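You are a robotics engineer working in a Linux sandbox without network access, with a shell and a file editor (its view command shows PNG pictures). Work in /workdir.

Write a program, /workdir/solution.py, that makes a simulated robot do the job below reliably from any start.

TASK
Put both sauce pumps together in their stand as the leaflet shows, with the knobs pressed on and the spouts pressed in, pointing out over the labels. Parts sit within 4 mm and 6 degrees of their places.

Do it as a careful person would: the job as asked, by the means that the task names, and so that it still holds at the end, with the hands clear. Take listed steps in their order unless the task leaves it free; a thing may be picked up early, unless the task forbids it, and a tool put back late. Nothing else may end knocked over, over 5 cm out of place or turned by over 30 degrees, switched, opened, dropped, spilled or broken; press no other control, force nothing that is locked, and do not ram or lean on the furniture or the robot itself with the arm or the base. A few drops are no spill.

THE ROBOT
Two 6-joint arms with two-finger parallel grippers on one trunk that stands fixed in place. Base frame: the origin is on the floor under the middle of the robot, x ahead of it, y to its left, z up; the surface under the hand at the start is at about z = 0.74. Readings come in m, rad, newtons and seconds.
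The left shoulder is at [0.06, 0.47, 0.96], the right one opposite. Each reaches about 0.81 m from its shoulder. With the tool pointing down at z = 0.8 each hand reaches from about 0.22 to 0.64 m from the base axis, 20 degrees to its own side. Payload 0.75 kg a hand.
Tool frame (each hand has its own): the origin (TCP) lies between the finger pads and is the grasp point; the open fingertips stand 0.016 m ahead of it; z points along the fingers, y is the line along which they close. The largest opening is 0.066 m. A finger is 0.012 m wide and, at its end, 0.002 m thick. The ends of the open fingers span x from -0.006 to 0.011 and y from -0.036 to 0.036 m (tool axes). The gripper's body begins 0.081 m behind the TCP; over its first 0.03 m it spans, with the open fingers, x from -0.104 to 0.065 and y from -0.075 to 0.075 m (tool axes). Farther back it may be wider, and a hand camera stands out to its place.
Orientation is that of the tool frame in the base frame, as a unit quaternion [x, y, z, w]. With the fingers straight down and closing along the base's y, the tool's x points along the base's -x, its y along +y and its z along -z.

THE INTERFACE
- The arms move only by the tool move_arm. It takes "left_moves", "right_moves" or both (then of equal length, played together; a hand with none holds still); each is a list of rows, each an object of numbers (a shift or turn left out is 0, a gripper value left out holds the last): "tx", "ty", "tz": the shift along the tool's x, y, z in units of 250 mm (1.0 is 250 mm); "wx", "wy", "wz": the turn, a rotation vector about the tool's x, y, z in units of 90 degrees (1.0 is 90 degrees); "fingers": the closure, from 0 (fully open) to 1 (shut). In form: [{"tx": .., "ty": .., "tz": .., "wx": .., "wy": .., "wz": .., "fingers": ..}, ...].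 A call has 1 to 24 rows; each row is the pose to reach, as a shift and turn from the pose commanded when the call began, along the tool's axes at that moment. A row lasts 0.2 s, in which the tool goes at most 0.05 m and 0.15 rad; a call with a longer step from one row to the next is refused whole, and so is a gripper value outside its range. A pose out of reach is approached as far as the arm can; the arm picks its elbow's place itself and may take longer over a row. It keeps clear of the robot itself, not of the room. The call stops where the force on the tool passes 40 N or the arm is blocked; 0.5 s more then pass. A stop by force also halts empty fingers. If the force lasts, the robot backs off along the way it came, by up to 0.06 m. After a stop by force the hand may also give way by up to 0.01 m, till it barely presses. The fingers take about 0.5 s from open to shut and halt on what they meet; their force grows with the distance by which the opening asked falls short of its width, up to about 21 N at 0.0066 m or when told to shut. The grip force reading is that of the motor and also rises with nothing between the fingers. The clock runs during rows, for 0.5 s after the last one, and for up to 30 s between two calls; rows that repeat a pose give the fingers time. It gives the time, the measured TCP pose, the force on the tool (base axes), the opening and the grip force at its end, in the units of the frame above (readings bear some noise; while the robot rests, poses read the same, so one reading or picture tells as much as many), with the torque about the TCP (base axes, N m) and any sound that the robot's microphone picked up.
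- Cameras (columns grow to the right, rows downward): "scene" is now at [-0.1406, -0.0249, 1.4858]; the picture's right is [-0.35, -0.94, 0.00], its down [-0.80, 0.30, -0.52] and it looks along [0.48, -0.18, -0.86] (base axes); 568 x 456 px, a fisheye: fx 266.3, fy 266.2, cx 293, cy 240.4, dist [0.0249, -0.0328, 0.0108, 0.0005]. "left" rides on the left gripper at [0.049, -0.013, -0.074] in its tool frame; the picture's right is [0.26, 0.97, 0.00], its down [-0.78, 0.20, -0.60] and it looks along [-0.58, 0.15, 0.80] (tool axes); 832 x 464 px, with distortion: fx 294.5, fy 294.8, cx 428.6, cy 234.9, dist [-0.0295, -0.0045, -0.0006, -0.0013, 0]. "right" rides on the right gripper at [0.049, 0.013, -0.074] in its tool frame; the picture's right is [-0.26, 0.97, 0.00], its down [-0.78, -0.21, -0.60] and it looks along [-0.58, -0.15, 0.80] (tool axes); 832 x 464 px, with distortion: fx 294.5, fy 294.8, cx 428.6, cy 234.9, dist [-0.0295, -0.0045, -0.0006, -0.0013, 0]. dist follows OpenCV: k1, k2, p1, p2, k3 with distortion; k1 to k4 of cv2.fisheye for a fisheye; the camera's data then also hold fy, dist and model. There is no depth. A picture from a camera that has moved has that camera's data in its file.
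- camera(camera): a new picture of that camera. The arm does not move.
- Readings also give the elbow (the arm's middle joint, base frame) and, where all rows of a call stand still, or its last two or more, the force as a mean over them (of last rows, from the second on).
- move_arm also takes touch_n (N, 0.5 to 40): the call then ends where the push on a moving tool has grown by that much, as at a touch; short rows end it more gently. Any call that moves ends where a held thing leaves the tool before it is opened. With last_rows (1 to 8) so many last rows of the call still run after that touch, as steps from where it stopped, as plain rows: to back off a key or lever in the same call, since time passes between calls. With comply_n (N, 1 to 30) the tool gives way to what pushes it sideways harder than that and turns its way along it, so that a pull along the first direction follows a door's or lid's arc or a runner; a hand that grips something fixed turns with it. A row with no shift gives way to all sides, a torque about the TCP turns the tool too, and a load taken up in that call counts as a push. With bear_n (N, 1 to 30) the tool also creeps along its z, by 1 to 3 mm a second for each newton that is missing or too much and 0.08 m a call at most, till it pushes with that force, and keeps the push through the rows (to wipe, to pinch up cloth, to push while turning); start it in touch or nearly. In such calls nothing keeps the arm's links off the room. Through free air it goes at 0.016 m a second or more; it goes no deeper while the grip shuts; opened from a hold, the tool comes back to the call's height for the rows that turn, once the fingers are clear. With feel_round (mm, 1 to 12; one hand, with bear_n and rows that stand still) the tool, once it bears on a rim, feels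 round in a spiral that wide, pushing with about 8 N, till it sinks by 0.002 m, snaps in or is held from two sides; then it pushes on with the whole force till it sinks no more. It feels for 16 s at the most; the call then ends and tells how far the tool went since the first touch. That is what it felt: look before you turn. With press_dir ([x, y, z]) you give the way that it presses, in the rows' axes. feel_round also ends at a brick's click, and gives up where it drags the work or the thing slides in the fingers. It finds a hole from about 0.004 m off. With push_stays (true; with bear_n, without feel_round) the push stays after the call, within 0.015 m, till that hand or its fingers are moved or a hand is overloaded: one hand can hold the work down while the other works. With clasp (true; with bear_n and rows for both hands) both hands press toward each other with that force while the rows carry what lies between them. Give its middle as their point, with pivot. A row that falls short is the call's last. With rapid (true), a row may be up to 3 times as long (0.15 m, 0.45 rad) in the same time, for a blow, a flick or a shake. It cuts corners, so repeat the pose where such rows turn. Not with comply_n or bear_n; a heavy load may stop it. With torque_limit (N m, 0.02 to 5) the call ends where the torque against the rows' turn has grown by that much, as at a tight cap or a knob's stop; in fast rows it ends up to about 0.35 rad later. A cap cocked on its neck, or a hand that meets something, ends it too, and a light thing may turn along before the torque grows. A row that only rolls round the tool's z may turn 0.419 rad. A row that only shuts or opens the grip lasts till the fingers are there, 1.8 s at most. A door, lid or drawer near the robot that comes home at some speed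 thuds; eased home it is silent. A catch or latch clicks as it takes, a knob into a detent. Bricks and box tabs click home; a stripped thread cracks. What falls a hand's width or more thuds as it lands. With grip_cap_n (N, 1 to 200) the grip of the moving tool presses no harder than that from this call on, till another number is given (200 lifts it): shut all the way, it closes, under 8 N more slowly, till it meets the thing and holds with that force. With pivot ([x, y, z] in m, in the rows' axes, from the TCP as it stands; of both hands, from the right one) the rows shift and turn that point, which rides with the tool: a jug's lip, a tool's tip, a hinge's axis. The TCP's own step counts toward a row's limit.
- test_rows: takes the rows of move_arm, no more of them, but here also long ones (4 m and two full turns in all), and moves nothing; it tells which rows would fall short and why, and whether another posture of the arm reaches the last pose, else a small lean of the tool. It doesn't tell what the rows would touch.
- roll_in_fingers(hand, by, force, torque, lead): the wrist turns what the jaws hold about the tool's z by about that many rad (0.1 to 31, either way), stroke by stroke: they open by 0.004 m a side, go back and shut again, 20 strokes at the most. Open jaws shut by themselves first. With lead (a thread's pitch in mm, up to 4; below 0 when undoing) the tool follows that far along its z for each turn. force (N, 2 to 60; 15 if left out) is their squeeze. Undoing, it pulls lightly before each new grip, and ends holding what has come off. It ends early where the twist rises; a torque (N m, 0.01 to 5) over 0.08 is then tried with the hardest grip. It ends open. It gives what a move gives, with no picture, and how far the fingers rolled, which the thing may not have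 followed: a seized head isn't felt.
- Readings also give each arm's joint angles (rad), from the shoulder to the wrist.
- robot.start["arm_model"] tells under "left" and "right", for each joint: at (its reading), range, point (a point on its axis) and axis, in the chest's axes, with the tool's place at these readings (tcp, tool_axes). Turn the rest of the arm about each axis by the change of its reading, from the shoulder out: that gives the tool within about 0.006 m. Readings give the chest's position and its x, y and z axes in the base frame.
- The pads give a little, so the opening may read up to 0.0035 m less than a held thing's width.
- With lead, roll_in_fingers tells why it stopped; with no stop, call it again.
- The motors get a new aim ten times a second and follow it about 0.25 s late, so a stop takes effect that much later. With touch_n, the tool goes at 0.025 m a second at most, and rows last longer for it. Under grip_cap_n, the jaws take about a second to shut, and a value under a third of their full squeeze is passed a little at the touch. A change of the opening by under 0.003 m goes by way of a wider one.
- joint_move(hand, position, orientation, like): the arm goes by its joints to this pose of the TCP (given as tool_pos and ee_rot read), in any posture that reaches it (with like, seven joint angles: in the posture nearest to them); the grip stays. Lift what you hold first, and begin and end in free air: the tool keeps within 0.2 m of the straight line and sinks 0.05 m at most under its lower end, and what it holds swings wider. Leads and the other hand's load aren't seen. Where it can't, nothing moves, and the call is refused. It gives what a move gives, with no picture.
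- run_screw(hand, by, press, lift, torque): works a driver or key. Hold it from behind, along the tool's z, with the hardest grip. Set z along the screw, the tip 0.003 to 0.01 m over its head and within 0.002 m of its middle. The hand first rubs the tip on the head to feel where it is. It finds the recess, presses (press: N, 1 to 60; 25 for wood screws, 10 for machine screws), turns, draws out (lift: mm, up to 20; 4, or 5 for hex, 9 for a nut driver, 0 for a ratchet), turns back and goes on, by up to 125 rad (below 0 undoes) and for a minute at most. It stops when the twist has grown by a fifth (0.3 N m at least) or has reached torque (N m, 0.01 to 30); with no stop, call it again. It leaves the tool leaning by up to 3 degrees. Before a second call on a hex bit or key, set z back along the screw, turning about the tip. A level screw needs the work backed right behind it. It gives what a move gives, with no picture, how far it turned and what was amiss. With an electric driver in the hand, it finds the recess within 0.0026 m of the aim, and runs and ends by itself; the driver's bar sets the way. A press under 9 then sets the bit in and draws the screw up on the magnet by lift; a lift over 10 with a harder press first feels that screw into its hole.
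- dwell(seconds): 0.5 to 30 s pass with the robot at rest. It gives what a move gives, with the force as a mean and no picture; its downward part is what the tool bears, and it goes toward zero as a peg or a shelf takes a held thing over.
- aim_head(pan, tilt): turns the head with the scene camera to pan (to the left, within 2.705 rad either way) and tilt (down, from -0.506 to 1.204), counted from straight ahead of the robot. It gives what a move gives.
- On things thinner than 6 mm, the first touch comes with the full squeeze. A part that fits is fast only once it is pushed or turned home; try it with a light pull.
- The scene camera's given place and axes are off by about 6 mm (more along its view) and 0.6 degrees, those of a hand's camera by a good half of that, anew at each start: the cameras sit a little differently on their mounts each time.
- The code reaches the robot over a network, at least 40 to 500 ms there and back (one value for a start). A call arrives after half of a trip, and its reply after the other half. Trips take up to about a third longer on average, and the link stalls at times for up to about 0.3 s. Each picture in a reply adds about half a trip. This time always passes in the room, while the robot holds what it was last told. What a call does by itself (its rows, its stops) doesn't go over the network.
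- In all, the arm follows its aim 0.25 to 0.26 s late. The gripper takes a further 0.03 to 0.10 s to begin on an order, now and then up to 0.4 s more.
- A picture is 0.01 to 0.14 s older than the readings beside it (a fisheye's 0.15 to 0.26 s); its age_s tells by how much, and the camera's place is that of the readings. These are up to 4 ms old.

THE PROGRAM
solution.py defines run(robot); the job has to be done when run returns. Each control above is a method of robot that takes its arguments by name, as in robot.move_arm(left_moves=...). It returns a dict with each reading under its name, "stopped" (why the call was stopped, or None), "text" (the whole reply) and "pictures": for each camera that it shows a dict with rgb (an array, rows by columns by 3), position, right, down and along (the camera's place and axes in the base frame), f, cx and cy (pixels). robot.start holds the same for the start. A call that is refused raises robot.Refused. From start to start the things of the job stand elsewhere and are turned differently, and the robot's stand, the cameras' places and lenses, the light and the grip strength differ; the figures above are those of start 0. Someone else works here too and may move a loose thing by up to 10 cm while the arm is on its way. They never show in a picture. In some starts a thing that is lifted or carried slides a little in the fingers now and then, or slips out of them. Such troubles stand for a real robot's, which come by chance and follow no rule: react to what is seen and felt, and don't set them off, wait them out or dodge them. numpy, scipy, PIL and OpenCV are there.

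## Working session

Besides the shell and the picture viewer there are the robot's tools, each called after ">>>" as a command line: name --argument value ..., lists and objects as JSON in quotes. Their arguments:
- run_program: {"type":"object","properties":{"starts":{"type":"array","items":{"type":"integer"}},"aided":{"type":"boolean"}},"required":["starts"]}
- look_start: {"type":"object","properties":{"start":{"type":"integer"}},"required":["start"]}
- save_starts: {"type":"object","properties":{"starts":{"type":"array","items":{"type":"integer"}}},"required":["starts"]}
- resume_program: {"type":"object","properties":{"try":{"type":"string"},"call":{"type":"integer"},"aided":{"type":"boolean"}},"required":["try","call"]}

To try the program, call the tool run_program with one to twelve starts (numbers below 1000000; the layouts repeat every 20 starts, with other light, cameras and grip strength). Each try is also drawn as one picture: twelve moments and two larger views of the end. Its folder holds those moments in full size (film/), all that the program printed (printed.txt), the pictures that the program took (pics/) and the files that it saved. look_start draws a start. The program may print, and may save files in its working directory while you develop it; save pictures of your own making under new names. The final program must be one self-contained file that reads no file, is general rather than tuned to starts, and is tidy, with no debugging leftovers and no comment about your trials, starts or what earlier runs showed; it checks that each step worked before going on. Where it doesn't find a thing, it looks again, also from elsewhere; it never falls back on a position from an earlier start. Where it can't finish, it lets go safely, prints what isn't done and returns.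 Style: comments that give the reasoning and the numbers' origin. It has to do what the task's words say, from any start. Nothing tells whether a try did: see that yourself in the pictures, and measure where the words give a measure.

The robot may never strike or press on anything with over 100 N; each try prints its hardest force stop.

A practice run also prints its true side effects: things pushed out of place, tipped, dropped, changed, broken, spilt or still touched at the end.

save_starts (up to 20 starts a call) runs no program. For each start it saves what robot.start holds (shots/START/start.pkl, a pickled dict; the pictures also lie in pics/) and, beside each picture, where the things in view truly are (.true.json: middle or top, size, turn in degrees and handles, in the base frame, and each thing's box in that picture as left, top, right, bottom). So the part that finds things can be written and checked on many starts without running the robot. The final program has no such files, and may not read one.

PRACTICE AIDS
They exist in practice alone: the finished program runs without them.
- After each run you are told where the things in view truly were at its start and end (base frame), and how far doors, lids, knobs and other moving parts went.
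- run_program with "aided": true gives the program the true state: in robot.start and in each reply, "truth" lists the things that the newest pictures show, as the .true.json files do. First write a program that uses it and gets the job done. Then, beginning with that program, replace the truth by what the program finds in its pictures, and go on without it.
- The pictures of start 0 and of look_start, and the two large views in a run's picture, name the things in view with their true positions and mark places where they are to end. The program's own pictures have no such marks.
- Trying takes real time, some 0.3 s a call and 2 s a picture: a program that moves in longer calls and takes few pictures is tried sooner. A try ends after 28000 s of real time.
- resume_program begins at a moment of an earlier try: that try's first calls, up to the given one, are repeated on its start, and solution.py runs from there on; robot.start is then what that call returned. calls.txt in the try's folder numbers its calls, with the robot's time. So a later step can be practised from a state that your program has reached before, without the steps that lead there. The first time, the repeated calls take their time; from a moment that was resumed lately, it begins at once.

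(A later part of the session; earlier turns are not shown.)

```bash
cd /workdir; cat dev/c_parts.py dev/d_vis.py
```

```text
# Sizes in mm, measured from close pictures of the parts. Each part's frame has
# its origin in the middle of its foot and z up; x runs away from the labels.

def tray_mesh(outward):
    """The tray with its nests; the origin is on its floor."""
    rim = slab([(0, 0, 0, -4), (164, 134, 11, -4), (165, 135, 11.5, 8.3), (164, 134, 10.5, 9.8),
                (163, 133, 9.5, 8.3), (162, 132, 8.5, 0), (0, 0, 0, 0)], 5 * outward, n=6)
    ring = lathe([(15.7, -1), (15.7, 10), (12.7, 10), (12.7, 0)])
    tee = lathe([(7.5, -1), (7.5, 12), (0, 12)], n=20)
    socket = lathe([(8.5, -1), (8.5, 11), (0, 11)], 21.5, 20)
    post = lathe([(3.5, -1), (3.5, 39.5), (0, 39.5)], -3.5, 12)
    nests = [("piston", ring), ("ball", tee), ("spout", socket), ("spout", post)]
    return Mesh((BLUE, rim), *[(BLUE, rings + KINDS[kind].nest * [1, outward, 1]) for kind, rings in nests])


def stand_mesh():
    walls = [block((-62, -46, -100, 100, 0), (-62, -46, -100, 100, 46.8), (-62, -61.7, -100, 100, 49.9)),
             block((46, 62, -100, 100, 0), (46, 62, -100, 100, 46.8), (61.7, 62, -100, 100, 49.9)),
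             block((-46, 46, -21, 21, 0), (-46, 46, -21, 21, 45.8), (-46, 46, -18.2, 18.2, 50)),
             block((-46, 46, 79, 100, 0), (-46, 46, 79, 100, 45.8), (-46, 46, 81.8, 100, 50)),
             block((-46, 46, -100, -79, 0), (-46, 46, -100, -79, 45.8), (-46, 46, -100, -81.8, 50)),
             block((-46, 46, -80, 80, 0), (-46, 46, -80, 80, 8))]
    labels = [(colour, block((-62.2, -61, y, y + 80, 15), (-62.2, -61, y, y + 80, 41)))
              for colour, y in ((RED, 10), (YELLOW, -90))]
    return Mesh(*[(STEEL, wall) for wall in walls], *labels, crease=20 * DEG)


def jar_mesh(colour):
    wall = slab([(0, 0, 0, 0), (45, 28, 3.3, 0), (45, 28, 3.3, 94.2), (44.2, 27.2, 2.5, 95),
                 (42.6, 25.6, 1, 95), (42.6, 25.6, 1, 3), (0, 0, 0, 3)])
    seat = lathe([(21.9, 3), (21.9, 24), (21.1, 24), (16.6, 19.5), (16.6, 4), (0, 4)])
    return Mesh((colour, wall), (colour, seat))


def barrel_mesh(_):
    return Mesh((STEEL, lathe([(0, 0), (13, 0), (15, 2), (15, 88), (14.3, 88), (12.5, 86), (12.5, 10), (0, 10)])))


def ball_mesh(_):
    return Mesh((WHITE, lathe([(8 * np.sin(a), 8 - 8 * np.cos(a)) for a in np.linspace(0, np.pi, 13)], n=24)))


def spring_mesh(_):
    t = np.linspace(0, 1, 113)
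    coil = np.c_[10.3 * np.cos(14 * np.pi * t), 10.3 * np.sin(14 * np.pi * t), 1 + 34 * t]
    return Mesh((STEEL, pipe(coil, 0.95, UP, 6)), crease=np.pi)


def piston_mesh(colour):
    return Mesh((colour, lathe([(0, 0), (12, 0), (12, 18), (5.9, 18), (5.9, 71.5), (3.9, 72),
                                (3.9, 79.7), (2.6, 81), (0, 81)])))


def lid_mesh(_):
    plate = block((-42, 42, -25, 25, 0), (-42, 42, -25, 25, 7), (-46.5, 46.5, -29.5, 29.5, 7),
                  (-46.5, 46.5, -29.5, 29.5, 10.3))
    guide = lathe([(11.9, 9), (11.9, 25), (7.1, 25), (7.1, 10.3)])
    socket = lathe([(8.8, 9), (8.8, 22.3), (6.2, 22.3), (4.6, 20.8), (4.6, 13), (0, 13)], -31.2)
    return Mesh((STEEL, plate), (STEEL, guide), (STEEL, socket))


def spout_mesh(_):
    bend = [(-7 + 7 * np.cos(a), 0, 34.8 + 7 * np.sin(a)) for a in np.linspace(0, np.pi / 2, 5)]
    nozzle = [(-35.8, 0, 41.8), (-38.2, 0, 41.4), (-40.2, 0, 40.2), (-41.7, 0, 38.3), (-46.2, 0, 30.2)]
    stem = lathe([(0, 0), (3.5, 0), (4.5, 1), (4.5, 9), (7.3, 9), (7.3, 25.5), (5.8, 27), (0, 27)], n=24)
    return Mesh((STEEL, stem), (STEEL, pipe([(0, 0, 26)] + bend + nozzle, 4.5, (0, 1, 0), 16)))


def knob_mesh(colour):
    return Mesh((colour, lathe([(0, 0), (8.9, 0), (8.9, 12.8), (16, 12.8), (16, 21.8), (13, 25), (0, 25)])))


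class Kind:
    """What there is to know about one kind of part; lengths are given in mm."""

    def __init__(self, mesh, nest, round_, width, grip):
        self.mesh, self.nest, self.round = mesh, np.array(nest, float), round_
        self.width, self.grip = width * MM, np.array(grip) * MM


# nest: the part's place in a tray (y counts outward); width and grip: what the
# fingertips close on, and where.
KINDS = {
    "jar": Kind(jar_mesh, (85, 75, 0), False, 56, (0, 0, 75)),
    "barrel": Kind(barrel_mesh, (110, 0, 0), True, 30, (0, 0, 74)),
    "ball": Kind(ball_mesh, (-110, -75, 10), True, 16, (0, 0, 5)),
    "spring": Kind(spring_mesh, (-35, -75, 0), True, 22, (0, 0, 22)),
    "piston": Kind(piston_mesh, (100, -75, 0), True, 12, (0, 0, 58)),
    "lid": Kind(lid_mesh, (-60, 75, 0), False, 24, (0, 0, 14)),
    "spout": Kind(spout_mesh, (25.5, -7, 2), False, 14.6, (0, 0, 18)),
    "knob": Kind(knob_mesh, (-100, -7, 0), True, 32, (0, 0, 13)),
}


def finger_meshes(sign):
    """The tip of a finger, and the rest of it, with y counted from its pad."""
    def part(*levels):
        return block(*[(x0, x1, *sorted((sign * y0, sign * y1)), z) for x0, x1, y0, y1, z in levels])
    waist = (-16.4, 18.7, 4.1, 19.5, -30)
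    return (Mesh((BLACK, part(waist, (-1.1, 9, 0.1, 1.1, 15.8))[1:]), crease=np.pi),
            Mesh((BLACK, part((-28, 28, 4, 42, -81), (-27, 29, 4, 38, -50), waist))))


def body_mesh():
    """The gripper's housing, its camera and the bracket opposite, in the tool's frame."""
    boxes = [(-32, 32, -75, 75, -130, -81), (-40, 40, -35, 35, -210, -130),
             (32, 66, -28, 28, -105, -78), (-125, -32, -28, 28, -150, -96)]
    return Mesh(*[(BLACK, block((*box[:4], box[4]), (*box[:4], box[5]))) for box in boxes])



# ---------------------------------------------------------------------------
# Vision: the edges that the shapes would show are matched to those of the
# pictures, and the poses of cameras and things are fitted to the matches.
# ---------------------------------------------------------------------------

class Thing:
    """Something with a pose T; with a parent, `local` is its pose in the parent's frame."""

    def __init__(self, name, mesh=None, local=None, parent=None):
        self.name, self.mesh, self.parent = name, mesh, parent
        self.local = np.eye(4) if local is None else local

    @property
    def T(self):
        return self.local if self.parent is None else self.parent.T @ self.local

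    @T.setter
    def T(self, T):
        self.local = T if self.parent is None else inv(self.parent.T) @ T

    @property
    def at(self):
        return self.T[:3, 3]

    def rest_on(self, parent):
        T = self.T
        self.parent = parent
        self.T = T

    def rides_on(self, other):
        return self is other or (self.parent is not None and self.parent.rides_on(other))


class View:
    """A picture, with the thing that stands for its camera."""

    def __init__(self, picture, camera):
        self.camera, self.hand = camera, []
        self.focus = np.array([picture["f"], picture.get("fy", picture["f"])])
        self.centre = np.array([picture["cx"], picture["cy"]])
        self.dist = np.array(picture["dist"], float)
        self.fisheye = picture["model"] == "fisheye"
        self.rgb = picture["rgb"]
        self.size = np.array(self.rgb.shape[1::-1])
        image = cv2.GaussianBlur(self.rgb.astype(np.float32), (0, 0), 0.7)
        # Most of the room is grey, so the median colour tells the camera's cast.
        cast = np.median(image[::4, ::4] / (image[::4, ::4].mean(2, keepdims=True) + 1), axis=(0, 1))
        image /= np.clip(cast / cast.mean(), 0.9, 1.1)
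        self.image = image
        r, g, b = image.transpose(2, 0, 1)
        level = image.max(2) + 15
        # How blue, red, yellow and black each pixel is: about 1 on such things and 0 on grey.
        tints = [(b - r) / level / 0.5, (r - np.maximum(g, b)) / level / 0.55 - 2 * np.maximum(g - b, 0) / level,
                 (np.minimum(g, r) - b) / level / 0.5, 2 - 2 * level / np.percentile(level[::4, ::4], 70)]
        self.tints = np.clip(np.dstack(tints), 0, 1)

    def pixels(self, p):
        """Pixels of points given in the camera's frame."""
        xy = p[..., :2] / np.maximum(p[..., 2:], 1e-4)
        r2 = (xy ** 2).sum(-1, keepdims=True)
        k = self.dist
        if self.fisheye:
            r = np.sqrt(r2) + 1e-9
            t = np.arctan(r)
            xy = xy * t * (1 + t ** 2 * (k[0] + t ** 2 * (k[1] + t ** 2 * (k[2] + t ** 2 * k[3])))) / r
        else:
            r2 = np.minimum(r2, 4.0)  # the polynomial folds back far outside the picture
            mixed = 2 * (xy * k[[3, 2]]).sum(-1, keepdims=True)
            xy = xy * (1 + r2 * (k[0] + r2 * (k[1] + r2 * k[4])) + mixed) + r2 * k[[3, 2]]
        return xy * self.focus + self.centre

    def project(self, points):
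        return self.pixels(apply(inv(self.camera.T), points))

    def inside(self, uv, margin=3):
        return ((uv > margin) & (uv < self.size - 1 - margin)).all(-1)


def sample(image, uv):
    uv = uv.astype(np.float32)
    return cv2.remap(image, uv[..., 0], uv[..., 1], cv2.INTER_LINEAR, borderMode=cv2.BORDER_REPLICATE)


def cast(view, things, rays):
    """Distance, colour, normal and thing number of what unit rays from the camera meet first."""
    depth, colour = np.full(len(rays), 9.0), np.full(len(rays), GREY)
    normal, owner = np.zeros((len(rays), 3)), np.full(len(rays), -1)
    for number, thing in enumerate(things):
        mesh, T = thing.mesh, inv(thing.T) @ view.camera.T
        eye, d = T[:3, 3], rays @ T[:3, :3].T
        to_middle = mesh.middle - eye
        along = np.maximum(d @ to_middle, 0)
        near = np.flatnonzero(to_middle @ to_middle - along ** 2 < mesh.radius ** 2)
        offset = ((mesh.quads[:, 0] - eye) * mesh.normals).sum(1)
        front = np.flatnonzero(offset < -1e-9)
        if not len(near) or not len(front):
            continue
        q = mesh.quads[front] - eye
        fences = np.cross(q, np.roll(q, -1, axis=1)).astype(np.float32)
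        within = np.ones((len(near), len(front)), bool)
        for k in range(4):
            within &= d[near].astype(np.float32) @ fences[:, k].T <= 1e-11
        ray, face = np.nonzero(within)
        ray, face = near[ray], front[face]
        reach = offset[face] / np.minimum((d[ray] * mesh.normals[face]).sum(1), -1e-9)
        order = np.argsort(-reach)
        order = order[reach[order] < depth[ray[order]]]
        ray, face = ray[order], face[order]
        depth[ray], colour[ray], owner[ray] = reach[order], mesh.colours[face], number
        normal[ray] = mesh.normals[face] @ T[:3, :3]
    return depth, colour, normal, owner


class Edges:
    """Points on the edges that a thing would show in a view, and the colours on either side."""

    def __init__(self, view, thing, things, spacing=3.0, most=500):
        self.view, self.thing = view, thing
        mesh, T = thing.mesh, inv(view.camera.T) @ thing.T
        facing = (mesh.sides * (inv(T)[:3, 3] - mesh.ends[:, :1])).sum(2) > 0
        outline = facing[:, 0] != facing[:, 1]
        shown = np.flatnonzero(outline | (mesh.crease & facing.all(1)))
        ends = apply(T, mesh.ends[shown])
        length = np.linalg.norm(unit(ends[:, 0]) - unit(ends[:, 1]), axis=1) * view.focus[0]
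        total = np.cumsum(length)
        marks = np.arange(0.0, total[-1], max(spacing, total[-1] / most / 2))
        k = np.searchsorted(total, marks)
        share = (1 - (total[k] - marks) / length[k])[:, None]
        p = ends[k, 0] * (1 - share) + ends[k, 1] * share
        keep = (p[:, 2] > 0.4 * np.linalg.norm(p, axis=1)) & view.inside(view.pixels(p))
        p, k, share = p[keep], k[keep], share[keep]
        ray = unit(p)
        across = unit(np.cross(ray, ends[k, 1] - ends[k, 0])) / view.focus[0]
        offsets = (0, -0.4, 0.4, -2.0, 2.0)
        hits = cast(view, things, unit(np.concatenate([ray + o * across for o in offsets])))
        depth, colour, normal, owner = (h.reshape(len(offsets), len(p), *h.shape[1:]) for h in hits)
        distance = np.linalg.norm(p, axis=1)
        # An edge counts if nothing hides it, no finger is beside it, and its two sides differ.
        differ = ((colour[3] != colour[4]) | ((normal[1] * normal[2]).sum(1) < 0.9)
                  | (np.abs(depth[1] - depth[2]) > 4 * MM))
        keep = ((depth[0] > distance - 0.8 * MM) & differ & (colour[1] == colour[3]) & (colour[2] == colour[4])
                & (owner[1:3] == things.index(thing)).any(0))
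        if mesh.colours[0] != BLACK:
            keep &= (colour != BLACK).all(0)
        self.edge, self.share = shown[k[keep]], share[keep]
        self.points = apply(inv(T), p[keep])
        self.uv = view.pixels(p[keep])
        self.normal = unit(view.pixels(ray[keep] + across[keep]) - self.uv)
        self.colours = colour[3:, keep]
        # Expected change of the tints across the edge.
        self.change = np.eye(7)[self.colours[1]][:, 1:5] - np.eye(7)[self.colours[0]][:, 1:5]
        self.weight = np.where(self.colours[0] != self.colours[1], 1.0, 0.35)

    def match(self, reach, count=5):
        """Find the likeliest edges of the picture within `reach` pixels along each normal."""
        steps = np.arange(-reach - 2.5, reach + 3, 0.5)
        uv = self.uv[:, None] + steps[:, None] * self.normal[:, None]
        along = self.normal[:, None, ::-1] * [1.2, -1.2]
        lines = [sample(self.view.image, uv + k * along) for k in (-1, 0, 1)]
        line = sum(lines) / 3
        slope = np.linalg.norm(line[:, 6:-4] - line[:, 4:-6], axis=2)
        slant = np.linalg.norm(lines[2] - lines[0], axis=2)[:, 5:-5] / 2.4
        contrast = np.maximum(slope - 1.5 * slant - 1.0, 0) / (line[:, 5:-5].max(2) + 30)
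        tints = sample(self.view.tints, uv)
        change = tints[:, 10:] - tints[:, :-10]
        tinted = self.change.any(1)[:, None]
        agreed = (change * self.change[:, None]).sum(2) / np.maximum(np.abs(self.change).sum(1), 1)[:, None]
        plain = np.clip(1.2 - 1.5 * np.abs(change[..., :3]).max(2), 0.1, 1)
        fitting = np.where(tinted, np.clip(agreed * 2.2, 0, 1), plain)
        score = (contrast / (contrast + 0.04) * fitting * self.view.inside(uv[:, 5:-5], 1))[:, 1:-1]
        before, peak, after = slope[:, :-2], slope[:, 1:-1], slope[:, 2:]
        score *= (peak > before) & (peak >= after)
        offset = steps[6:-6] + 0.25 * (after - before) / np.maximum(2 * peak - before - after, 1e-6)
        best = np.argsort(-score, axis=1)[:, :count]
        self.offsets, self.scores = np.take_along_axis(offset, best, 1), np.take_along_axis(score, best, 1)

    def moved(self, points=None):
        """How far the points now lie along their normals from where they were sampled."""
        points = apply(self.thing.T, self.points) if points is None else points
        return ((self.view.project(points) - self.uv) * self.normal).sum(-1)

    def pull(self, blur):
        """Offset to the matched edge and its weight, shared softly among the candidates."""
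        gaps = self.offsets - self.moved()[:, None]
        shares = self.scores * np.exp(-0.5 * (gaps / blur) ** 2)
        total = shares.sum(1)
        return (shares * gaps).sum(1) / (total + 1e-9), self.weight * total / (total + 0.25)

    def slopes(self):
        """Points in the base frame, and how their offsets change as they shift."""
        points = apply(self.thing.T, self.points)
        now = self.moved(points)
        return points, np.stack([self.moved(points + 1e-5 * e) - now for e in np.eye(3)], 1) / 1e-5

    def support(self):
        """Weight of the points that lie on an edge of the picture, and of all points."""
        gaps = self.offsets - self.moved()[:, None]
        found = (np.minimum(self.scores / 0.35, 1) * np.exp(-0.5 * (gaps / 0.9) ** 4)).max(1)
        return np.array([found @ self.weight, self.weight.sum()])


def spread(xy, z, tilt, yaw):
    """Standard deviations of a pose, from millimetres and degrees."""
    return np.array([xy * MM, xy * MM, z * MM, tilt * DEG, tilt * DEG, yaw * DEG])


def find_edges(views, targets, things, reach, **options):
    found = [Edges(view, thing, things + view.hand, **options) for view in views for thing in targets]
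    found = [edges for edges in found if len(edges.points)]
    for edges in found:
        edges.match(reach)
    return found


def fit(views, targets, things, free, reaches=(8, 3), expected=None):
    """Fit the poses in `free` (thing: spread) so that the targets' edges meet the pictures'.

    Each pose is held toward its expected one (by default the one it has) by its spread.
    Returns the matches and the standard deviations that are left."""
    expected = {thing: thing.local for thing in free} | (expected or {})
    stiffness = 1 / np.concatenate(list(free.values())) ** 2
    for reach in reaches:
        found = find_edges(views, targets, things, reach, spacing=3.0 if reach < 5 else 5.0)
        for blur in np.geomspace(reach * 0.6, max(0.7, reach * 0.18), 7):
            H = np.diag(stiffness)
            g = stiffness * np.concatenate([
                twist_between(t.T, expected[t] if t.parent is None else t.parent.T @ expected[t]) for t in free])
            for edges in found:
                gap, weight = edges.pull(blur)
                points, slopes = edges.slopes()
                J = np.concatenate([(edges.thing.rides_on(t) - edges.view.camera.rides_on(t))
                                    * np.c_[slopes, np.cross(points - t.at, slopes)] for t in free], axis=1)
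                # Neighbouring points err together, so each counts as less sure than its blur.
                weighted = J.T * weight / (2 * blur) ** 2
                H += weighted @ J
                g += weighted @ gap
            step = np.linalg.solve(H, g).reshape(-1, 6)
            for thing, twist in sorted(zip(free, step), key=lambda pair: -sum(map(pair[0].rides_on, free))):
                thing.T = nudged(thing.T, twist)
    return found, dict(zip(free, np.sqrt(np.diag(np.linalg.inv(H))).reshape(-1, 6)))


def support(found, *things):
    """Share of the things' expected edges that the pictures show, and their weight."""
    seen, total = sum((e.support() for e in found if not things or e.thing in things), np.zeros(2))
    return seen / max(total, 1e-9), total


def search(view, targets, things, mover, poses, width=3.0):
    """Scores of many poses of `mover` (a thing or the camera), which must differ little in turn.

    Edges between colours score by the change of tint across them, others by their contrast."""
    found = [Edges(view, thing, things, spacing=4.0, most=100) for thing in targets]
    points = np.concatenate([apply(e.thing.T, e.points) for e in found])
    if len(points) < 8:
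        return np.zeros(len(poses))
    normal, change, weight = (np.concatenate([getattr(e, name) for e in found]) for name in ("normal", "change", "weight"))
    change = change / np.maximum(np.abs(change).sum(1, keepdims=True), 1)
    tinted = change.any(1)
    tints = cv2.GaussianBlur(view.tints, (0, 0), width / 2)
    shades = cv2.GaussianBlur(np.log(view.image.mean(2) + 25), (0, 0), width / 3)
    moves = np.asarray(poses) @ inv(mover.T)
    if view.camera.rides_on(mover):
        moves = np.linalg.inv(moves)
    scores = []
    for some in np.array_split(inv(view.camera.T) @ moves, len(moves) // 2000 + 1):
        uv = view.pixels(points @ some[:, :3, :3].transpose(0, 2, 1) + some[:, None, :3, 3])
        agreed = ((sample(tints, uv + width * normal) - sample(tints, uv - width * normal)) * change).sum(2)
        across, along = (np.abs(sample(shades, uv + step) - sample(shades, uv - step))
                         for step in (normal * width / 2, normal[:, ::-1] * [width / 2, -width / 2]))
        contrast = (across - along) / (across + along + 0.1)
        scores.append((np.where(tinted, agreed, contrast) * view.inside(uv, 0)) @ weight / weight.sum())
    return np.concatenate(scores)


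def grid(*ranges):
    """All combinations of values within each (half width, step) of zero."""
    axes = [np.arange(-(half // step), half // step + 1) * step for half, step in ranges]
    return np.stack(np.meshgrid(*axes, indexing="ij"), -1).reshape(-1, len(axes))
```

```bash
cd /workdir; cat dev/e_arm.py dev/f_bench.py; cat /tmp/t.py
```

```text
# ---------------------------------------------------------------------------
# The arms. Joints: waist, shoulder, elbow, forearm roll, wrist, hand roll.
# ---------------------------------------------------------------------------

OPEN = 0.066
# Friction holds a joint till its aim leads it by PLAY (rad, either way) about
# a lead of DROOP; both were measured by moving the joints to and fro.
PLAY = np.array([2.7, 15.5, 10.0, 3.0, 4.5, 3.0]) * 1e-3
DROOP = np.array([0.0, -21.0, -9.0, 0.0, 0.0, 0.0]) * 1e-3


class Trouble(Exception):
    """A step did not go as meant."""


def tool_axes(azimuth, lean):
    """Fingers down, then leaning to point along the azimuth, closing level across it."""
    return turn(UP * azimuth) @ turn([0, -lean, 0]) @ np.diag([-1.0, 1.0, -1.0])


def camera_pose(picture):
    u, _, vt = np.linalg.svd(np.transpose([picture["right"], picture["down"], picture["along"]]))
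    return pose(picture["position"], u @ vt)


class Arm:
    """One arm: where its tool truly is, and moves that allow for friction and offsets."""

    def __init__(self, robot, side):
        self.robot, self.side = robot, side
        self.outward = 1 if side == "left" else -1
        model = robot.start["arm_model"][side]
        points = np.array(model["point"] + [model["tcp"]])[[1, 3, 5, 7]]
        self.shoulder = points[0] + robot.start["chest position"]
        self.links = np.linalg.norm(np.diff(points, axis=0), axis=1)
        self.tool = Thing(side + " hand", body_mesh())
        self.tips, self.stubs = zip(*[[Thing("finger", mesh, parent=self.tool) for mesh in finger_meshes(sign)]
                                      for sign in (1, -1)])
        self.offsets = np.zeros(9)  # of the joints' zeros, and of the shoulder's place
        self.rest = np.zeros(6)  # what the offsets left unexplained in the last picture
        self.sightings = []
        self.play, self.lead = PLAY.copy(), np.zeros(6)
        self.opening, self.held = OPEN, None
        self.read(robot.start)
        mount = inv(self.tool.T) @ camera_pose(robot.start["pictures"][side])
        self.camera = Thing(side + " camera", None, mount, self.tool)

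    def forward(self, q):
        """The tool's pose and Jacobian at the joint angles q."""
        T, frames = pose(self.shoulder), []
        for angle, axis, length in zip(q, (2, 1, 1, 2, 1, 2), (0, *self.links[:2], 0, 0, self.links[2])):
            frames.append((T[:3, 3], T[:3, axis]))
            axes = turn(np.eye(3)[axis] * angle)
            T = T @ pose(axes[:, 2] * length, axes)
        places, axes = map(np.array, zip(*frames))
        return T, np.c_[np.cross(axes, T[:3, 3] - places), axes].T

    def wrist(self, T):
        return T[:3, 3] - self.links[2] * T[:3, 2]

    def inverse(self, T):
        """Joint angles for a pose, elbow up; beyond reach, those of the straight arm."""
        w = self.wrist(T) - self.shoulder
        upper, fore = self.links[:2]
        elbow = np.arccos(np.clip((w @ w - upper ** 2 - fore ** 2) / (2 * upper * fore), -1, 1))
        waist = np.arctan2(w[1], w[0])
        shoulder = np.arctan2(norm(w[:2]), w[2]) - np.arctan2(fore * np.sin(elbow), upper + fore * np.cos(elbow))
        M = (turn(UP * waist) @ turn([0, shoulder + elbow, 0])).T @ T[:3, :3]
        return np.array([waist, shoulder, elbow, np.arctan2(M[1, 2], M[0, 2]),
                         np.arccos(np.clip(M[2, 2], -1, 1)), np.arctan2(M[2, 1], -M[2, 0])])

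    def ease(self, T):
        """Smallest margin (rad) to a straight elbow, a straight wrist and the joints' stops."""
        q = self.inverse(T)
        return min(q[2] - 0.42, 1.35 - q[1], q[4] - 0.3, 2.1 - q[4], 1.5 - abs(q[3]), 2.8 - abs(q[5]))

    def modelled(self, q):
        T, J = self.forward(q + self.offsets[:6])
        return shifted(T, self.offsets[6:]), J

    def joints_for(self, T, rest):
        return self.inverse(shifted(nudged(T, -rest), -self.offsets[6:])) - self.offsets[:6]

    def read(self, reply):
        self.reply = reply
        axes = Rotation.from_quat(reply[self.side + "_ee_rot"]).as_matrix()
        self.q = self.inverse(pose(reply[self.side + "_tool_pos"], axes))
        self.gap = reply[self.side + "_finger_gap"]
        self.tool.T = nudged(self.modelled(self.q)[0], self.rest)
        for tip, stub, sign in zip(self.tips, self.stubs, (1, -1)):
            tip.local = stub.local = pose((0, sign * self.gap / 2, 0))

    def learn(self, sightings=None):
        """Fit the offsets to all poses that pictures have shown, the present one last."""
        self.sightings += sightings or [(self.q, self.tool.T)]
        # The offsets explain a pose to about 1.5 mm and 0.4 degrees.
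        weight = 1 / spread(1.5, 1.5, 0.4, 0.4)
        prior = 1 / np.array([0.03] * 3 + [0.07] * 3 + [0.006] * 3)
        for _ in range(2):
            rows, errors = [np.diag(prior)], [-prior * self.offsets]
            for q, seen in self.sightings:
                T, J = self.modelled(q)
                rows.append(np.c_[J, np.eye(6, 3)] * weight[:, None])
                errors.append(twist_between(T, seen) * weight)
            self.offsets += np.linalg.lstsq(np.vstack(rows), np.concatenate(errors), rcond=None)[0]
        q, seen = self.sightings[-1]
        self.rest = twist_between(self.modelled(q)[0], seen)
        self.read(self.reply)

    def jump(self, T):
        """Go by the joints, from any posture."""
        T = self.forward(self.joints_for(T, 0 * self.rest))[0]
        self.rest, self.lead = np.zeros(6), np.zeros(6)
        self.read(self.robot.joint_move(hand=self.side, position=T[:3, 3].tolist(),
                                        orientation=Rotation.from_matrix(T[:3, :3]).as_quat().tolist(),
                                        like=list(self.reply[self.side + "_joint angles"])))

    def between(self, A, B, share):
        """A pose on the way from A to B; the wrist goes straight, and so stays within reach."""
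        axes = turn(twist_between(A, B)[3:] * share) @ A[:3, :3]
        return pose(self.wrist(A) * (1 - share) + self.wrist(B) * share + self.links[2] * axes[:, 2], axes)

    def move(self, *goals, step=0.03, touching=False, **options):
        """Take the tool through the goals, at most `step` a row and slower toward the end."""
        poses = [self.tool.T]
        for goal in goals:
            start, way = poses[-1], twist_between(poses[-1], goal)
            count = int(max(norm(way[:3]) / step, norm(way[3:]) / 0.11)) + 1
            shares = np.arange(1, count + 1) / count
            if goal is goals[-1] and norm(way[:3]) > 0.01 * count:
                shares = np.r_[shares[:-1], 1 - 0.4 / count, 1 - 0.1 / count, 1]
            poses += [self.between(start, goal, share) for share in shares]
        # What a picture showed beyond the offsets holds only near the place where it was taken.
        rests = [self.rest * np.exp(-(norm(twist_between(poses[0], T) * [1, 1, 1, 0.2, 0.2, 0.2]) / 0.15) ** 2)
                 for T in poses[1:]]
        path = [self.joints_for(T, rest) for T, rest in zip(poses[1:], rests)]
        self.rest = rests[-1]
        self.follow(path, touching, **options)

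    def follow(self, path, touching=False, **options):
        """Take the joints along a path, each aim leading by the play in its joint's direction."""
        at, lead, aims = self.q, np.clip(self.lead, -self.play, self.play), []
        for q in path:
            moving = np.abs(q - at) > 0.4e-3
            ahead = np.where(moving, np.sign(q - at) * self.play, lead)
            if not aims and (np.abs(ahead - lead) > self.play).any():
                aims.append(at + 0.15 * lead + 0.85 * ahead)  # all joints then set off together
            at, lead = np.where(moving, q, at), ahead
            aims.append(at + lead)
        self.aim(aims + aims[-1:], **options)
        if not touching:
            # In free air the lead is known, which keeps errors in the aim from adding up.
            self.lead = np.where(np.abs(lead) < self.play, np.clip(self.lead, -self.play, self.play), lead)

    def aim(self, aims, **options):
        """Give the motors these aims, one row each, with more rows where a step is too long."""
        start = self.forward(self.q + self.lead + DROOP)[0]
        poses = [start]
        for aim in aims:
            A, B = poses[-1], self.forward(aim + DROOP)[0]
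            way = twist_between(A, B)
            count = int(max(norm(way[:3]) / 0.048, norm(way[3:]) / 0.145)) + 1
            poses += [nudged(A, way * (k + 1) / count) for k in range(count)]
        for first in range(0, len(poses) - 1, 24):
            steps = [twist_between(np.eye(4), inv(poses[first]) @ T) for T in poses[first + 1:first + 25]]
            rows = [dict(zip(("tx", "ty", "tz", "wx", "wy", "wz"), (step / np.repeat([0.25, np.pi / 2], 3)).tolist()),
                         fingers=1 - self.opening / OPEN) for step in steps]
            self.read(self.robot.move_arm(**{self.side + "_moves": rows}, **options))
            if self.reply["stopped"]:
                self.lead = np.zeros(6)
                raise Trouble(self.reply["stopped"])
        self.lead = aims[-1] - self.q

    def fingers(self, opening):
        self.opening = float(np.clip(opening, 0, OPEN))
        self.aim([self.q + self.lead] * 2)

    def view(self):
        return View(self.robot.camera(camera=self.side)["pictures"][self.side], self.camera)


# ---------------------------------------------------------------------------
# The bench: what stands where, kept up to date by looking.
# ---------------------------------------------------------------------------

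TABLE = 0.74
COLOURS = {"left": ("red", RED), "right": ("yellow", YELLOW)}  # the leaflet: ketchup on the left
OTHER = {"left": "right", "right": "left"}


class Part(Thing):
    """A part of the pump on one side of the stand."""

    def __init__(self, kind, side, tray):
        self.kind, self.side, self.tray = kind, side, tray
        self.facts = KINDS[kind]
        colour_name, colour = COLOURS[side]
        outward = 1 if tray.name.startswith("left") else -1
        super().__init__(f"{kind} of the {colour_name} pump", self.facts.mesh(colour),
                         pose(self.facts.nest * [1, outward, 1] * MM), tray)


class Bench:
    def __init__(self, robot):
        self.robot = robot
        self.arms = {side: Arm(robot, side) for side in COLOURS}
        self.trays = {side: Thing(side + " tray", tray_mesh(arm.outward)) for side, arm in self.arms.items()}
        self.stand = Thing("stand", stand_mesh())
        # Pistons and knobs come in the tray of the other pump's jar.
        self.parts = {(kind, side): Part(kind, side, self.trays[OTHER[side] if kind in ("piston", "knob") else side])
                      for kind in KINDS for side in COLOURS}

    def fixtures(self):
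        return [*self.trays.values(), self.stand, *self.parts.values()]

    def things(self):
        return self.fixtures() + [t for arm in self.arms.values() for t in (arm.tool, *arm.tips, *arm.stubs)]

    def scene_view(self):
        picture = self.robot.camera(camera="scene")["pictures"]["scene"]
        return View(picture, Thing("scene camera", None, camera_pose(picture)))

    def find_trays(self, view):
        """The trays are the two large blue patches on the table."""
        spots = grid((0.35, 0.003), (0.65, 0.003)) + [0.6, 0]
        shape = (len(np.unique(spots[:, 0])), -1)
        uv = view.project(np.c_[spots, np.full(len(spots), TABLE + 8 * MM)]).reshape(*shape, 2)
        blue = (sample(view.tints[..., 0], uv) > 0.5).astype(np.uint8)
        blue = cv2.morphologyEx(blue, cv2.MORPH_OPEN, np.ones((3, 3)))
        _, labels, stats, _ = cv2.connectedComponentsWithStats(blue)
        large = np.argsort(-stats[1:, cv2.CC_STAT_AREA])[:2] + 1
        # At least a third of a tray's 330 x 270 mm must show.
        if len(large) < 2 or stats[large[1], cv2.CC_STAT_AREA] * 0.003 ** 2 < 0.03:
            raise Trouble("the trays are not in view")
        patches = sorted((spots[labels.ravel() == k] for k in large), key=lambda p: -p[:, 1].mean())
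        for (side, tray), patch in zip(self.trays.items(), patches):
            middle, _, angle = cv2.minAreaRect(patch.astype(np.float32))
            tray.T = pose((*middle, TABLE + 4 * MM), yaw=((angle + 45) % 90 - 45) * DEG)
            tray.T = tray.T @ pose((0, -5 * MM * self.arms[side].outward, 0))

    def find_stand(self, view):
        """Try the stand all over the table between the trays; its labels mark its front."""
        middle = (self.trays["left"].at + self.trays["right"].at) / 2
        best = []
        for yaw in np.arange(-60, 61, 6) * DEG:
            self.stand.T = pose((*middle[:2], TABLE), yaw=yaw)
            poses = np.tile(self.stand.T, (len(grid((0.24, 0.006), (0.16, 0.006))), 1, 1))
            poses[:, :2, 3] += grid((0.24, 0.006), (0.16, 0.006))
            scores = search(view, [self.stand], [self.stand], self.stand, poses, width=2.0)
            best.append((scores.max(), poses[scores.argmax()]))
        self.stand.T = max(best, key=lambda pair: pair[0])[1]
        found, _ = fit([view], [self.stand], self.things(), {self.stand: spread(6, 0.01, 0.01, 5)}, (4, 2))
        if support(found)[0] < 0.4:
            raise Trouble("the stand is not in view")

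    def calibrate(self, arm, view):
        """Find how the camera sits on its mount from the open fingertips in its picture."""
        camera, tips, given = arm.camera, list(arm.tips), arm.camera.local
        poses = [camera.parent.T @ shifted(given, shift) for shift in grid(*[(9 * MM, 1.5 * MM)] * 3)]
        camera.T = poses[search(view, tips, tips, camera, poses, width=4.0).argmax()]
        found, _ = fit([view], tips, tips, {camera: spread(3, 3, 0.35, 0.35)}, (10, 5, 3), {camera: given})
        if support(found)[0] < 0.6:
            raise Trouble(f"the {arm.side} camera does not show its fingers")

    def orient(self, arm, view, targets, turns=9.0):
        """Find a hand that may be several degrees off: its joints' zeros are not yet known."""
        T = arm.tool.T
        for half, step, width in ((turns, 1.5, 6.0), (2.0, 0.5, 3.0)):
            axes = arm.camera.T[:3, :3]
            poses = [nudged(arm.camera.T, np.r_[0, 0, 0, axes @ angles * DEG])
                     for angles in grid((half, step), (half, step), (half, 2 * step))]
            best = poses[search(view, targets, self.things(), arm.camera, poses, width).argmax()]
            arm.tool.T = best @ inv(arm.camera.local)
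        return fit([view], targets, self.things(), {arm.tool: spread(12, 12, 5, 5)}, (12, 6, 3), {arm.tool: T})[0]

    def survey(self):
        """Find trays and stand from the head, then closely with the hands, which also places these."""
        for arm in self.arms.values():
            arm.jump(pose(arm.shoulder + [0.28, 0, 0.04], tool_axes(0, 0)))
        # From the head, the middle of the table lies 0.85 rad below level.
        self.robot.aim_head(pan=0.0, tilt=0.85)
        scene = self.scene_view()
        self.find_trays(scene)
        trays = list(self.trays.values())
        fit([scene], trays + list(self.parts.values()), self.things()[:2] + self.things()[3:],
            {tray: spread(10, 0.01, 0.01, 5) for tray in trays}, (6, 3))
        self.find_stand(scene)

        views, sightings = [], {side: [] for side in self.arms}
        for side, arm in self.arms.items():
            tray = self.trays[side]
            own = [tray] + [part for part in self.parts.values() if part.tray is tray]
            arm.move(pose((*(tray.at[:2] - [0.12, 0]), 0.98), tool_axes(0, 0)))
            view = arm.view()
            self.calibrate(arm, view)
            found = self.orient(arm, view, own)
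            if support(found)[0] < 0.4:
                raise Trouble(f"the {side} camera does not show its tray")
            for over_stand in (False, True):
                if over_stand:
                    arm.move(pose((0.38, self.stand.at[1] + 0.1 * arm.outward, 0.96), tool_axes(-0.3 * arm.outward, 0.1)))
                    view = arm.view()
                    self.orient(arm, view, self.fixtures(), turns=3.0)
                arm.learn()
                # The picture keeps a tool of its own, for the fit of all pictures together.
                view.camera = Thing("camera", None, arm.camera.local, Thing("tool", None, arm.tool.T))
                view.hand = [Thing("finger", t.mesh, t.local, view.camera.parent) for t in arm.tips + arm.stubs]
                views.append(view)
                sightings[side].append((arm.q, view.camera.parent))
            arm.move(pose((0.36, tray.at[1], 0.99), tool_axes(0, 0)))
        free = {view.camera.parent: spread(8, 8, 2, 2) for view in views} | {scene.camera: spread(8, 8, 0.6, 0.6)}
        free |= {thing: spread(8, 0.01, 0.01, 2) for thing in trays + [self.stand]}
        found, _ = fit(views + [scene], self.fixtures(), self.fixtures(), free, (8, 4, 3))
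        for side, arm in self.arms.items():
            arm.sightings = []
            arm.learn([(q, tool.T) for q, tool in sightings[side]])
            arm.rest = np.zeros(6)
            arm.read(arm.reply)
        return views + [scene], found


import pickle,time,json
for f in ['a_head','b_mesh','c_parts','d_vis','e_arm','f_bench','dbg']: exec(open(f'/workdir/dev/{f}.py').read())
np.set_printoptions(precision=3, suppress=True, linewidth=200)
class R: pass
ims=[]
for i in range(20):
    r=R(); r.start=pickle.load(open(f'shots/{i}/start.pkl','rb')); t0=time.time()
    b=Bench(r); p=r.start['pictures']['scene']; v=View(p,Thing('c',None,camera_pose(p)))
    tr={t['name']:t for t in json.load(open(f'shots/{i}/pics/000_scene.true.json'))['things']}
    try:
        b.find_trays(v); trays=list(b.trays.values())
        fit([v], trays + list(b.parts.values()), b.things()[:2] + b.things()[3:],{tray: spread(10, 0.01, 0.01, 5) for tray in trays}, (6, 3))
        b.find_stand(v)
    except Trouble as e: print(e)
    out=[]
    for n,t in(('pump stand',b.stand),('red jar',b.parts['jar','left']),('yellow jar',b.parts['jar','right'])):
        if n in tr: out.append((np.round((t.at[:2]-tr[n]['centre'][:2])*1000).tolist(),round(yaw_of(t.T)/DEG-tr[n]['yaw']-90)))
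    f=find_edges([v],b.fixtures(),b.things(),3)
    print(i,out,'%.2f %.1fs'%(support(f,b.stand)[0],time.time()-t0))
    if i<6: ims.append(overlay(v,f,2)[200:700,200:1000])
montage(ims,2,'m1.png')
```

```bash
cd /workdir; cat dev/dbg.py dev/base.py dev/mont.py dev/crop.py; ls runs runs/006_start0 runs/006_start0/* | head -80; cat shots/0/pics/000_scene.true.json | head -c 2500
```

```text
def overlay(view, found, scale=2, upright=True, crop=None):
    im = cv2.resize(np.ascontiguousarray(view.rgb[..., ::-1]), None, fx=scale, fy=scale, interpolation=cv2.INTER_CUBIC)
    for e in found:
        if e.view is not view: continue
        uv = view.project(apply(e.thing.T, e.points))
        if hasattr(e, 'offsets'):
            gaps = e.offsets - e.moved()[:, None]
            ok = (np.minimum(e.scores / 0.35, 1) * np.exp(-0.5 * (gaps / 0.9) ** 4)).max(1) > 0.5
        else: ok = np.ones(len(uv), bool)
        for p, o in zip(uv, ok):
            c = np.round((p + 0.5) * scale - 0.5).astype(int)
            cv2.circle(im, tuple(map(int, c)), 1, (0, 255, 0) if o else (255, 0, 255), -1)
    if upright and not view.fisheye: im = im[::-1, ::-1].copy()
    if crop is not None:
        x0, y0, x1, y1 = (int(v * scale) for v in crop); im = im[max(y0,0):y1, max(x0,0):x1]
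    return im


def montage(ims, cols, name):
    h = max(i.shape[0] for i in ims); w = max(i.shape[1] for i in ims)
    ims = [cv2.copyMakeBorder(i, 0, h - i.shape[0], 0, w - i.shape[1], 0) for i in ims]
    while len(ims) % cols: ims.append(np.zeros_like(ims[0]))
    cv2.imwrite(name, np.vstack([np.hstack(ims[i:i + cols]) for i in range(0, len(ims), cols)]))


def cam_pose(p):
    U, _, Vt = np.linalg.svd(np.array([p['right'], p['down'], p['along']]).T)
    return pose(p['position'], U @ Vt)
import numpy as np, cv2, pickle, json, time
from scipy.spatial.transform import Rotation as Rot
np.set_printoptions(precision=4, suppress=True, linewidth=200)
DOWN = np.diag([-1., 1., -1.])
def Rz(d): return Rot.from_euler('z', d, degrees=True).as_matrix()
def Ry(d): return Rot.from_euler('y', d, degrees=True).as_matrix()
def Rx(d): return Rot.from_euler('x', d, degrees=True).as_matrix()
LOG = []
def keep(tag, r):
    LOG.append((tag, r))
def flush():
    pickle.dump(LOG, open('log.pkl', 'wb'))
SH = {'left': np.array([0.06, 0.47, 0.96]), 'right': np.array([0.06, -0.47, 0.96])}
def tool_R(az, lean, roll=0):
    return Rz(az) @ Ry(-lean) @ DOWN @ Rz(roll)
def azim(h, p):
    return np.degrees(np.arctan2(p[1]-SH[h][1], p[0]-SH[h][0]))
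def ik(h, p, R):
    w = np.asarray(p) - 0.2*R[:, 2] - SH[h]
    r = np.hypot(w[0], w[1]); d = np.hypot(r, w[2])
    L1, L2 = 0.3059, 0.3
    c = (d*d - L1*L1 - L2*L2)/(2*L1*L2)
    if c > 1: return None
    e = np.arccos(c)
    a1 = np.arctan2(r, w[2]) - np.arctan2(L2*np.sin(e), L1+L2*np.cos(e))
    q1 = np.arctan2(w[1], w[0]); q2 = a1-0.1974; q4 = e+0.1974
    F = Rot.from_euler('ZY', [q1, q2+q4]).as_matrix()
    M = F.T @ R
    q6 = np.arccos(np.clip(M[2,2],-1,1)); q5 = np.arctan2(M[1,2], M[0,2]); q7 = np.arctan2(M[2,1], -M[2,0])
    return np.array([q1, q2, q4, q5, q6, q7]), d
def fk(model, q):
    R = np.eye(3); t = np.zeros(3)
    for i in range(7):
        ax = np.array(model['axis'][i], float)
        if not ax.any(): continue
        Ri = Rot.from_rotvec(ax/np.linalg.norm(ax)*(q[i]-model['at'][i])).as_matrix(); pt = np.array(model['point'][i])
        t = t + R @ (pt - Ri @ pt); R = R @ Ri
    return R @ np.array(model['tcp']) + t + [0, 0, 0.96], R @ np.array(model['tool_axes']).T
class Arm:
    def __init__(s, robot, h):
        s.robot, s.h = robot, h
        s.r = robot.start
        s.cp, s.cR = s.p, s.R
        s.fing = 0.
    @property
    def p(s): return np.array(s.r[s.h+'_tool_pos'])
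    @property
    def R(s): return Rot.from_quat(s.r[s.h+'_ee_rot']).as_matrix()
    @property
    def q(s): return np.array(s.r[s.h+'_joint angles'])
    @property
    def F(s): return np.array(s.r[s.h+'_ft_force'])
    def jm(s, p, R, **k):
        s.r = s.robot.joint_move(hand=s.h, position=list(map(float,p)), orientation=Rot.from_matrix(R).as_quat().tolist(), **k)
        s.cp, s.cR = np.array(p, float), R
        s.log('jm')
    def log(s, tag):
        r = {k:v for k,v in s.r.items() if k!='pictures'}
        keep(tag, dict(r, hand=s.h, cp=s.cp, cR=s.cR))
    def mv(s, p, R=None, step=0.02, fing=None, hold=0, **k):
        R = s.cR if R is None else R
        d = s.cR.T @ (np.array(p)-s.cp); w = Rot.from_matrix(s.cR.T @ R).as_rotvec()
        n = int(max(1, np.ceil(np.linalg.norm(d)/step), np.ceil(np.linalg.norm(w)/0.12)))
        if fing is not None: s.fing = fing
        rows = [dict(zip(['tx','ty','tz','wx','wy','wz','fingers'], map(float, [*(d*i/n/0.25), *(w*i/n/(np.pi/2)), s.fing]))) for i in list(range(1,n+1))+[n]*hold]
        s.r = s.robot.move_arm(**{s.h+'_moves': rows}, **k)
        s.cp, s.cR = np.array(p, float), R
        s.log('mv')
        return s.r
    def cam(s, c=None):
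        r = s.robot.camera(camera=c or s.h); keep('cam', r); return r
import sys, cv2, numpy as np
# usage: mont.py out cols rot scale files...
out, cols, rot, sc = sys.argv[1], int(sys.argv[2]), int(sys.argv[3]), float(sys.argv[4])
ims=[]
for f in sys.argv[5:]:
    im=cv2.imread(f)
    if rot: im=im[::-1,::-1]
    im=cv2.resize(im,None,fx=sc,fy=sc,interpolation=cv2.INTER_CUBIC if sc>1 else cv2.INTER_AREA)
    cv2.putText(im,f.split('/')[-1],(5,18),0,0.6,(0,255,0),1)
    ims.append(im)
h=max(i.shape[0] for i in ims); w=max(i.shape[1] for i in ims)
ims=[cv2.copyMakeBorder(i,0,h-i.shape[0],0,w-i.shape[1],0) for i in ims]
while len(ims)%cols: ims.append(np.zeros_like(ims[0]))
cv2.imwrite(out,np.vstack([np.hstack(ims[i:i+cols]) for i in range(0,len(ims),cols)]))
import sys, cv2, numpy as np
# crop.py out cols size file:x,y,half ...   (coordinates in the upright picture)
out, cols, S = sys.argv[1], int(sys.argv[2]), int(sys.argv[3]); ims=[]
for a in sys.argv[4:]:
    f,c=a.split(':'); x,y,h=map(float,c.split(','))
    im=cv2.imread(f)[::-1,::-1].copy(); k=S/(2*h)
    M=np.array([[k,0,S/2-k*x],[0,k,S/2-k*y]])
    im=cv2.warpAffine(im,M,(S,S),flags=cv2.INTER_CUBIC)
    im=(255*(im/255.)**0.8).astype(np.uint8)
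    cv2.putText(im,f.split('/')[-1][:-4],(3,14),0,0.45,(0,255,0),1); ims.append(im)
while len(ims)%cols: ims.append(np.zeros_like(ims[0]))
cv2.imwrite(out,np.vstack([np.hstack(ims[i:i+cols]) for i in range(0,len(ims),cols)]))
runs/006_start0/calls.txt
runs/006_start0/film.png
runs/006_start0/log.pkl
runs/006_start0/printed.txt
runs/006_start0/solution.py

runs:
002_start5
003_start0
004_start0
005_start0
006_start0

runs/006_start0:
calls.txt
film
film.png
log.pkl
pics
printed.txt
solution.py

runs/006_start0/film:
00_0s.png
01_12s.png
02_29s.png
03_41s.png
04_52s.png
05_64s.png
06_81s.png
07_93s.png
08_105s.png
09_120s.png
10_144s.png
11_159s.png

runs/006_start0/pics:
000_left.json
000_left.png
000_right.json
000_right.png
000_scene.json
000_scene.png
004_right.json
004_right.png
009_right.json
009_right.png
014_right.json
014_right.png
018_right.json
018_right.png
023_right.json
023_right.png
028_right.json
028_right.png
033_right.json
033_right.png
038_right.json
038_right.png
043_right.json
043_right.png
047_right.json
047_right.png
053_right.json
053_right.png
057_right.json
057_right.png
062_right.json
062_right.png
067_right.json
067_right.png
072_right.json
072_right.png
077_right.json
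077_right.png
082_right.json
082_right.png
087_right.json
087_right.png
092_right.json
{"time_s": 0.0, "things": [{"name": "pump stand", "centre": [0.525, -0.061, 0.765], "size": [0.2, 0.124, 0.05], "yaw": -106.0, "tilt": 0, "foot_top_z": [0.74, 0.79], "box": [209, 179, 266, 217]}, {"name": "red jar", "centre": [0.66, 0.3, 0.791], "size": [0.056, 0.09, 0.095], "yaw": -90.0, "tilt": 0, "foot_top_z": [0.744, 0.839], "box": [131, 178, 157, 214]}, {"name": "pump barrel", "centre": [0.685, 0.225, 0.788], "size": [0.032, 0.03, 0.088], "yaw": -90.0, "tilt": 0, "foot_top_z": [0.744, 0.832], "box": [153, 175, 170, 197]}, {"name": "valve ball", "centre": [0.465, 0.15, 0.762], "size": [0.016, 0.016, 0.016], "yaw": -90.0, "tilt": 0, "foot_top_z": [0.754, 0.77]}, {"name": "pump spring", "centre": [0.54, 0.15, 0.762], "size": [0.023, 0.022, 0.036], "yaw": -90.0, "tilt": 0, "foot_top_z": [0.744, 0.78], "box": [180, 206, 188, 217]}, {"name": "red piston", "centre": [0.675, -0.25, 0.784], "size": [0.024, 0.024, 0.081], "yaw": -90.0, "tilt": 0, "foot_top_z": [0.744, 0.825], "box": [273, 150, 278, 165]}, {"name": "pump lid", "centre": [0.515, 0.3, 0.756], "size": [0.059, 0.093, 0.025], "yaw": -90.0, "tilt": 0, "foot_top_z": [0.744, 0.769], "box": [141, 218, 157, 243]}, {"name": "yellow jar", "centre": [0.66, -0.4, 0.791], "size": [0.056, 0.09, 0.095], "yaw": -90.0, "tilt": 0, "foot_top_z": [0.744, 0.839], "box": [300, 136, 322, 166]}, {"name": "pump barrel", "centre": [0.685, -0.325, 0.788], "size": [0.032, 0.03, 0.088], "yaw": -90.0, "tilt": 0, "foot_top_z": [0.744, 0.832], "box": [288, 140, 296, 161]}, {"name": "valve ball", "centre": [0.465, -0.25, 0.762], "size": [0.016, 0.016, 0.016], "yaw": -90.0, "tilt": 0, "foot_top_z": [0.754, 0.77]}, {"name": "pump spring", "centre": [0.54, -0.25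, 0.762], "size": [0.023, 0.022, 0.036], "yaw": -90.0, "tilt": 0, "foot_top_z": [0.744, 0.78], "box": [283, 177, 289, 188]}, {"name": "yellow piston", "centre": [0.675, 0.15, 0.784], "size": [0.024, 0.024, 0.081], "yaw": -90.0, "tilt": 0, "foot_top_z": [0.744, 0.825], "box": [174, 175, 185, 191]}, {"name": "pump lid", "centre": [0.515, -0.4, 0.756], "size": [0.059, 0.093, 0.025], "yaw": -90.0, "tilt": 0, "foot_top_z": [0.744, 0.769], "box": [313, 169, 336, 190]}, {"name": "pump spout", "centre": [0.579, 0.218, 0.77], "size": [0.015, 0.057, 0.048], "yaw": -90.0, "tilt": 1, "foot_top_z": [0.746, 0.795], "box": [162, 201, 168, 213]}, {"name": "red knob", "centre": [0.475, -0.318, 0.756], "size": [0.032, 0.032, 0.025], "yaw": -90.0, "tilt": 0, "foot_top_z": [0.744, 0.769], "box":
```

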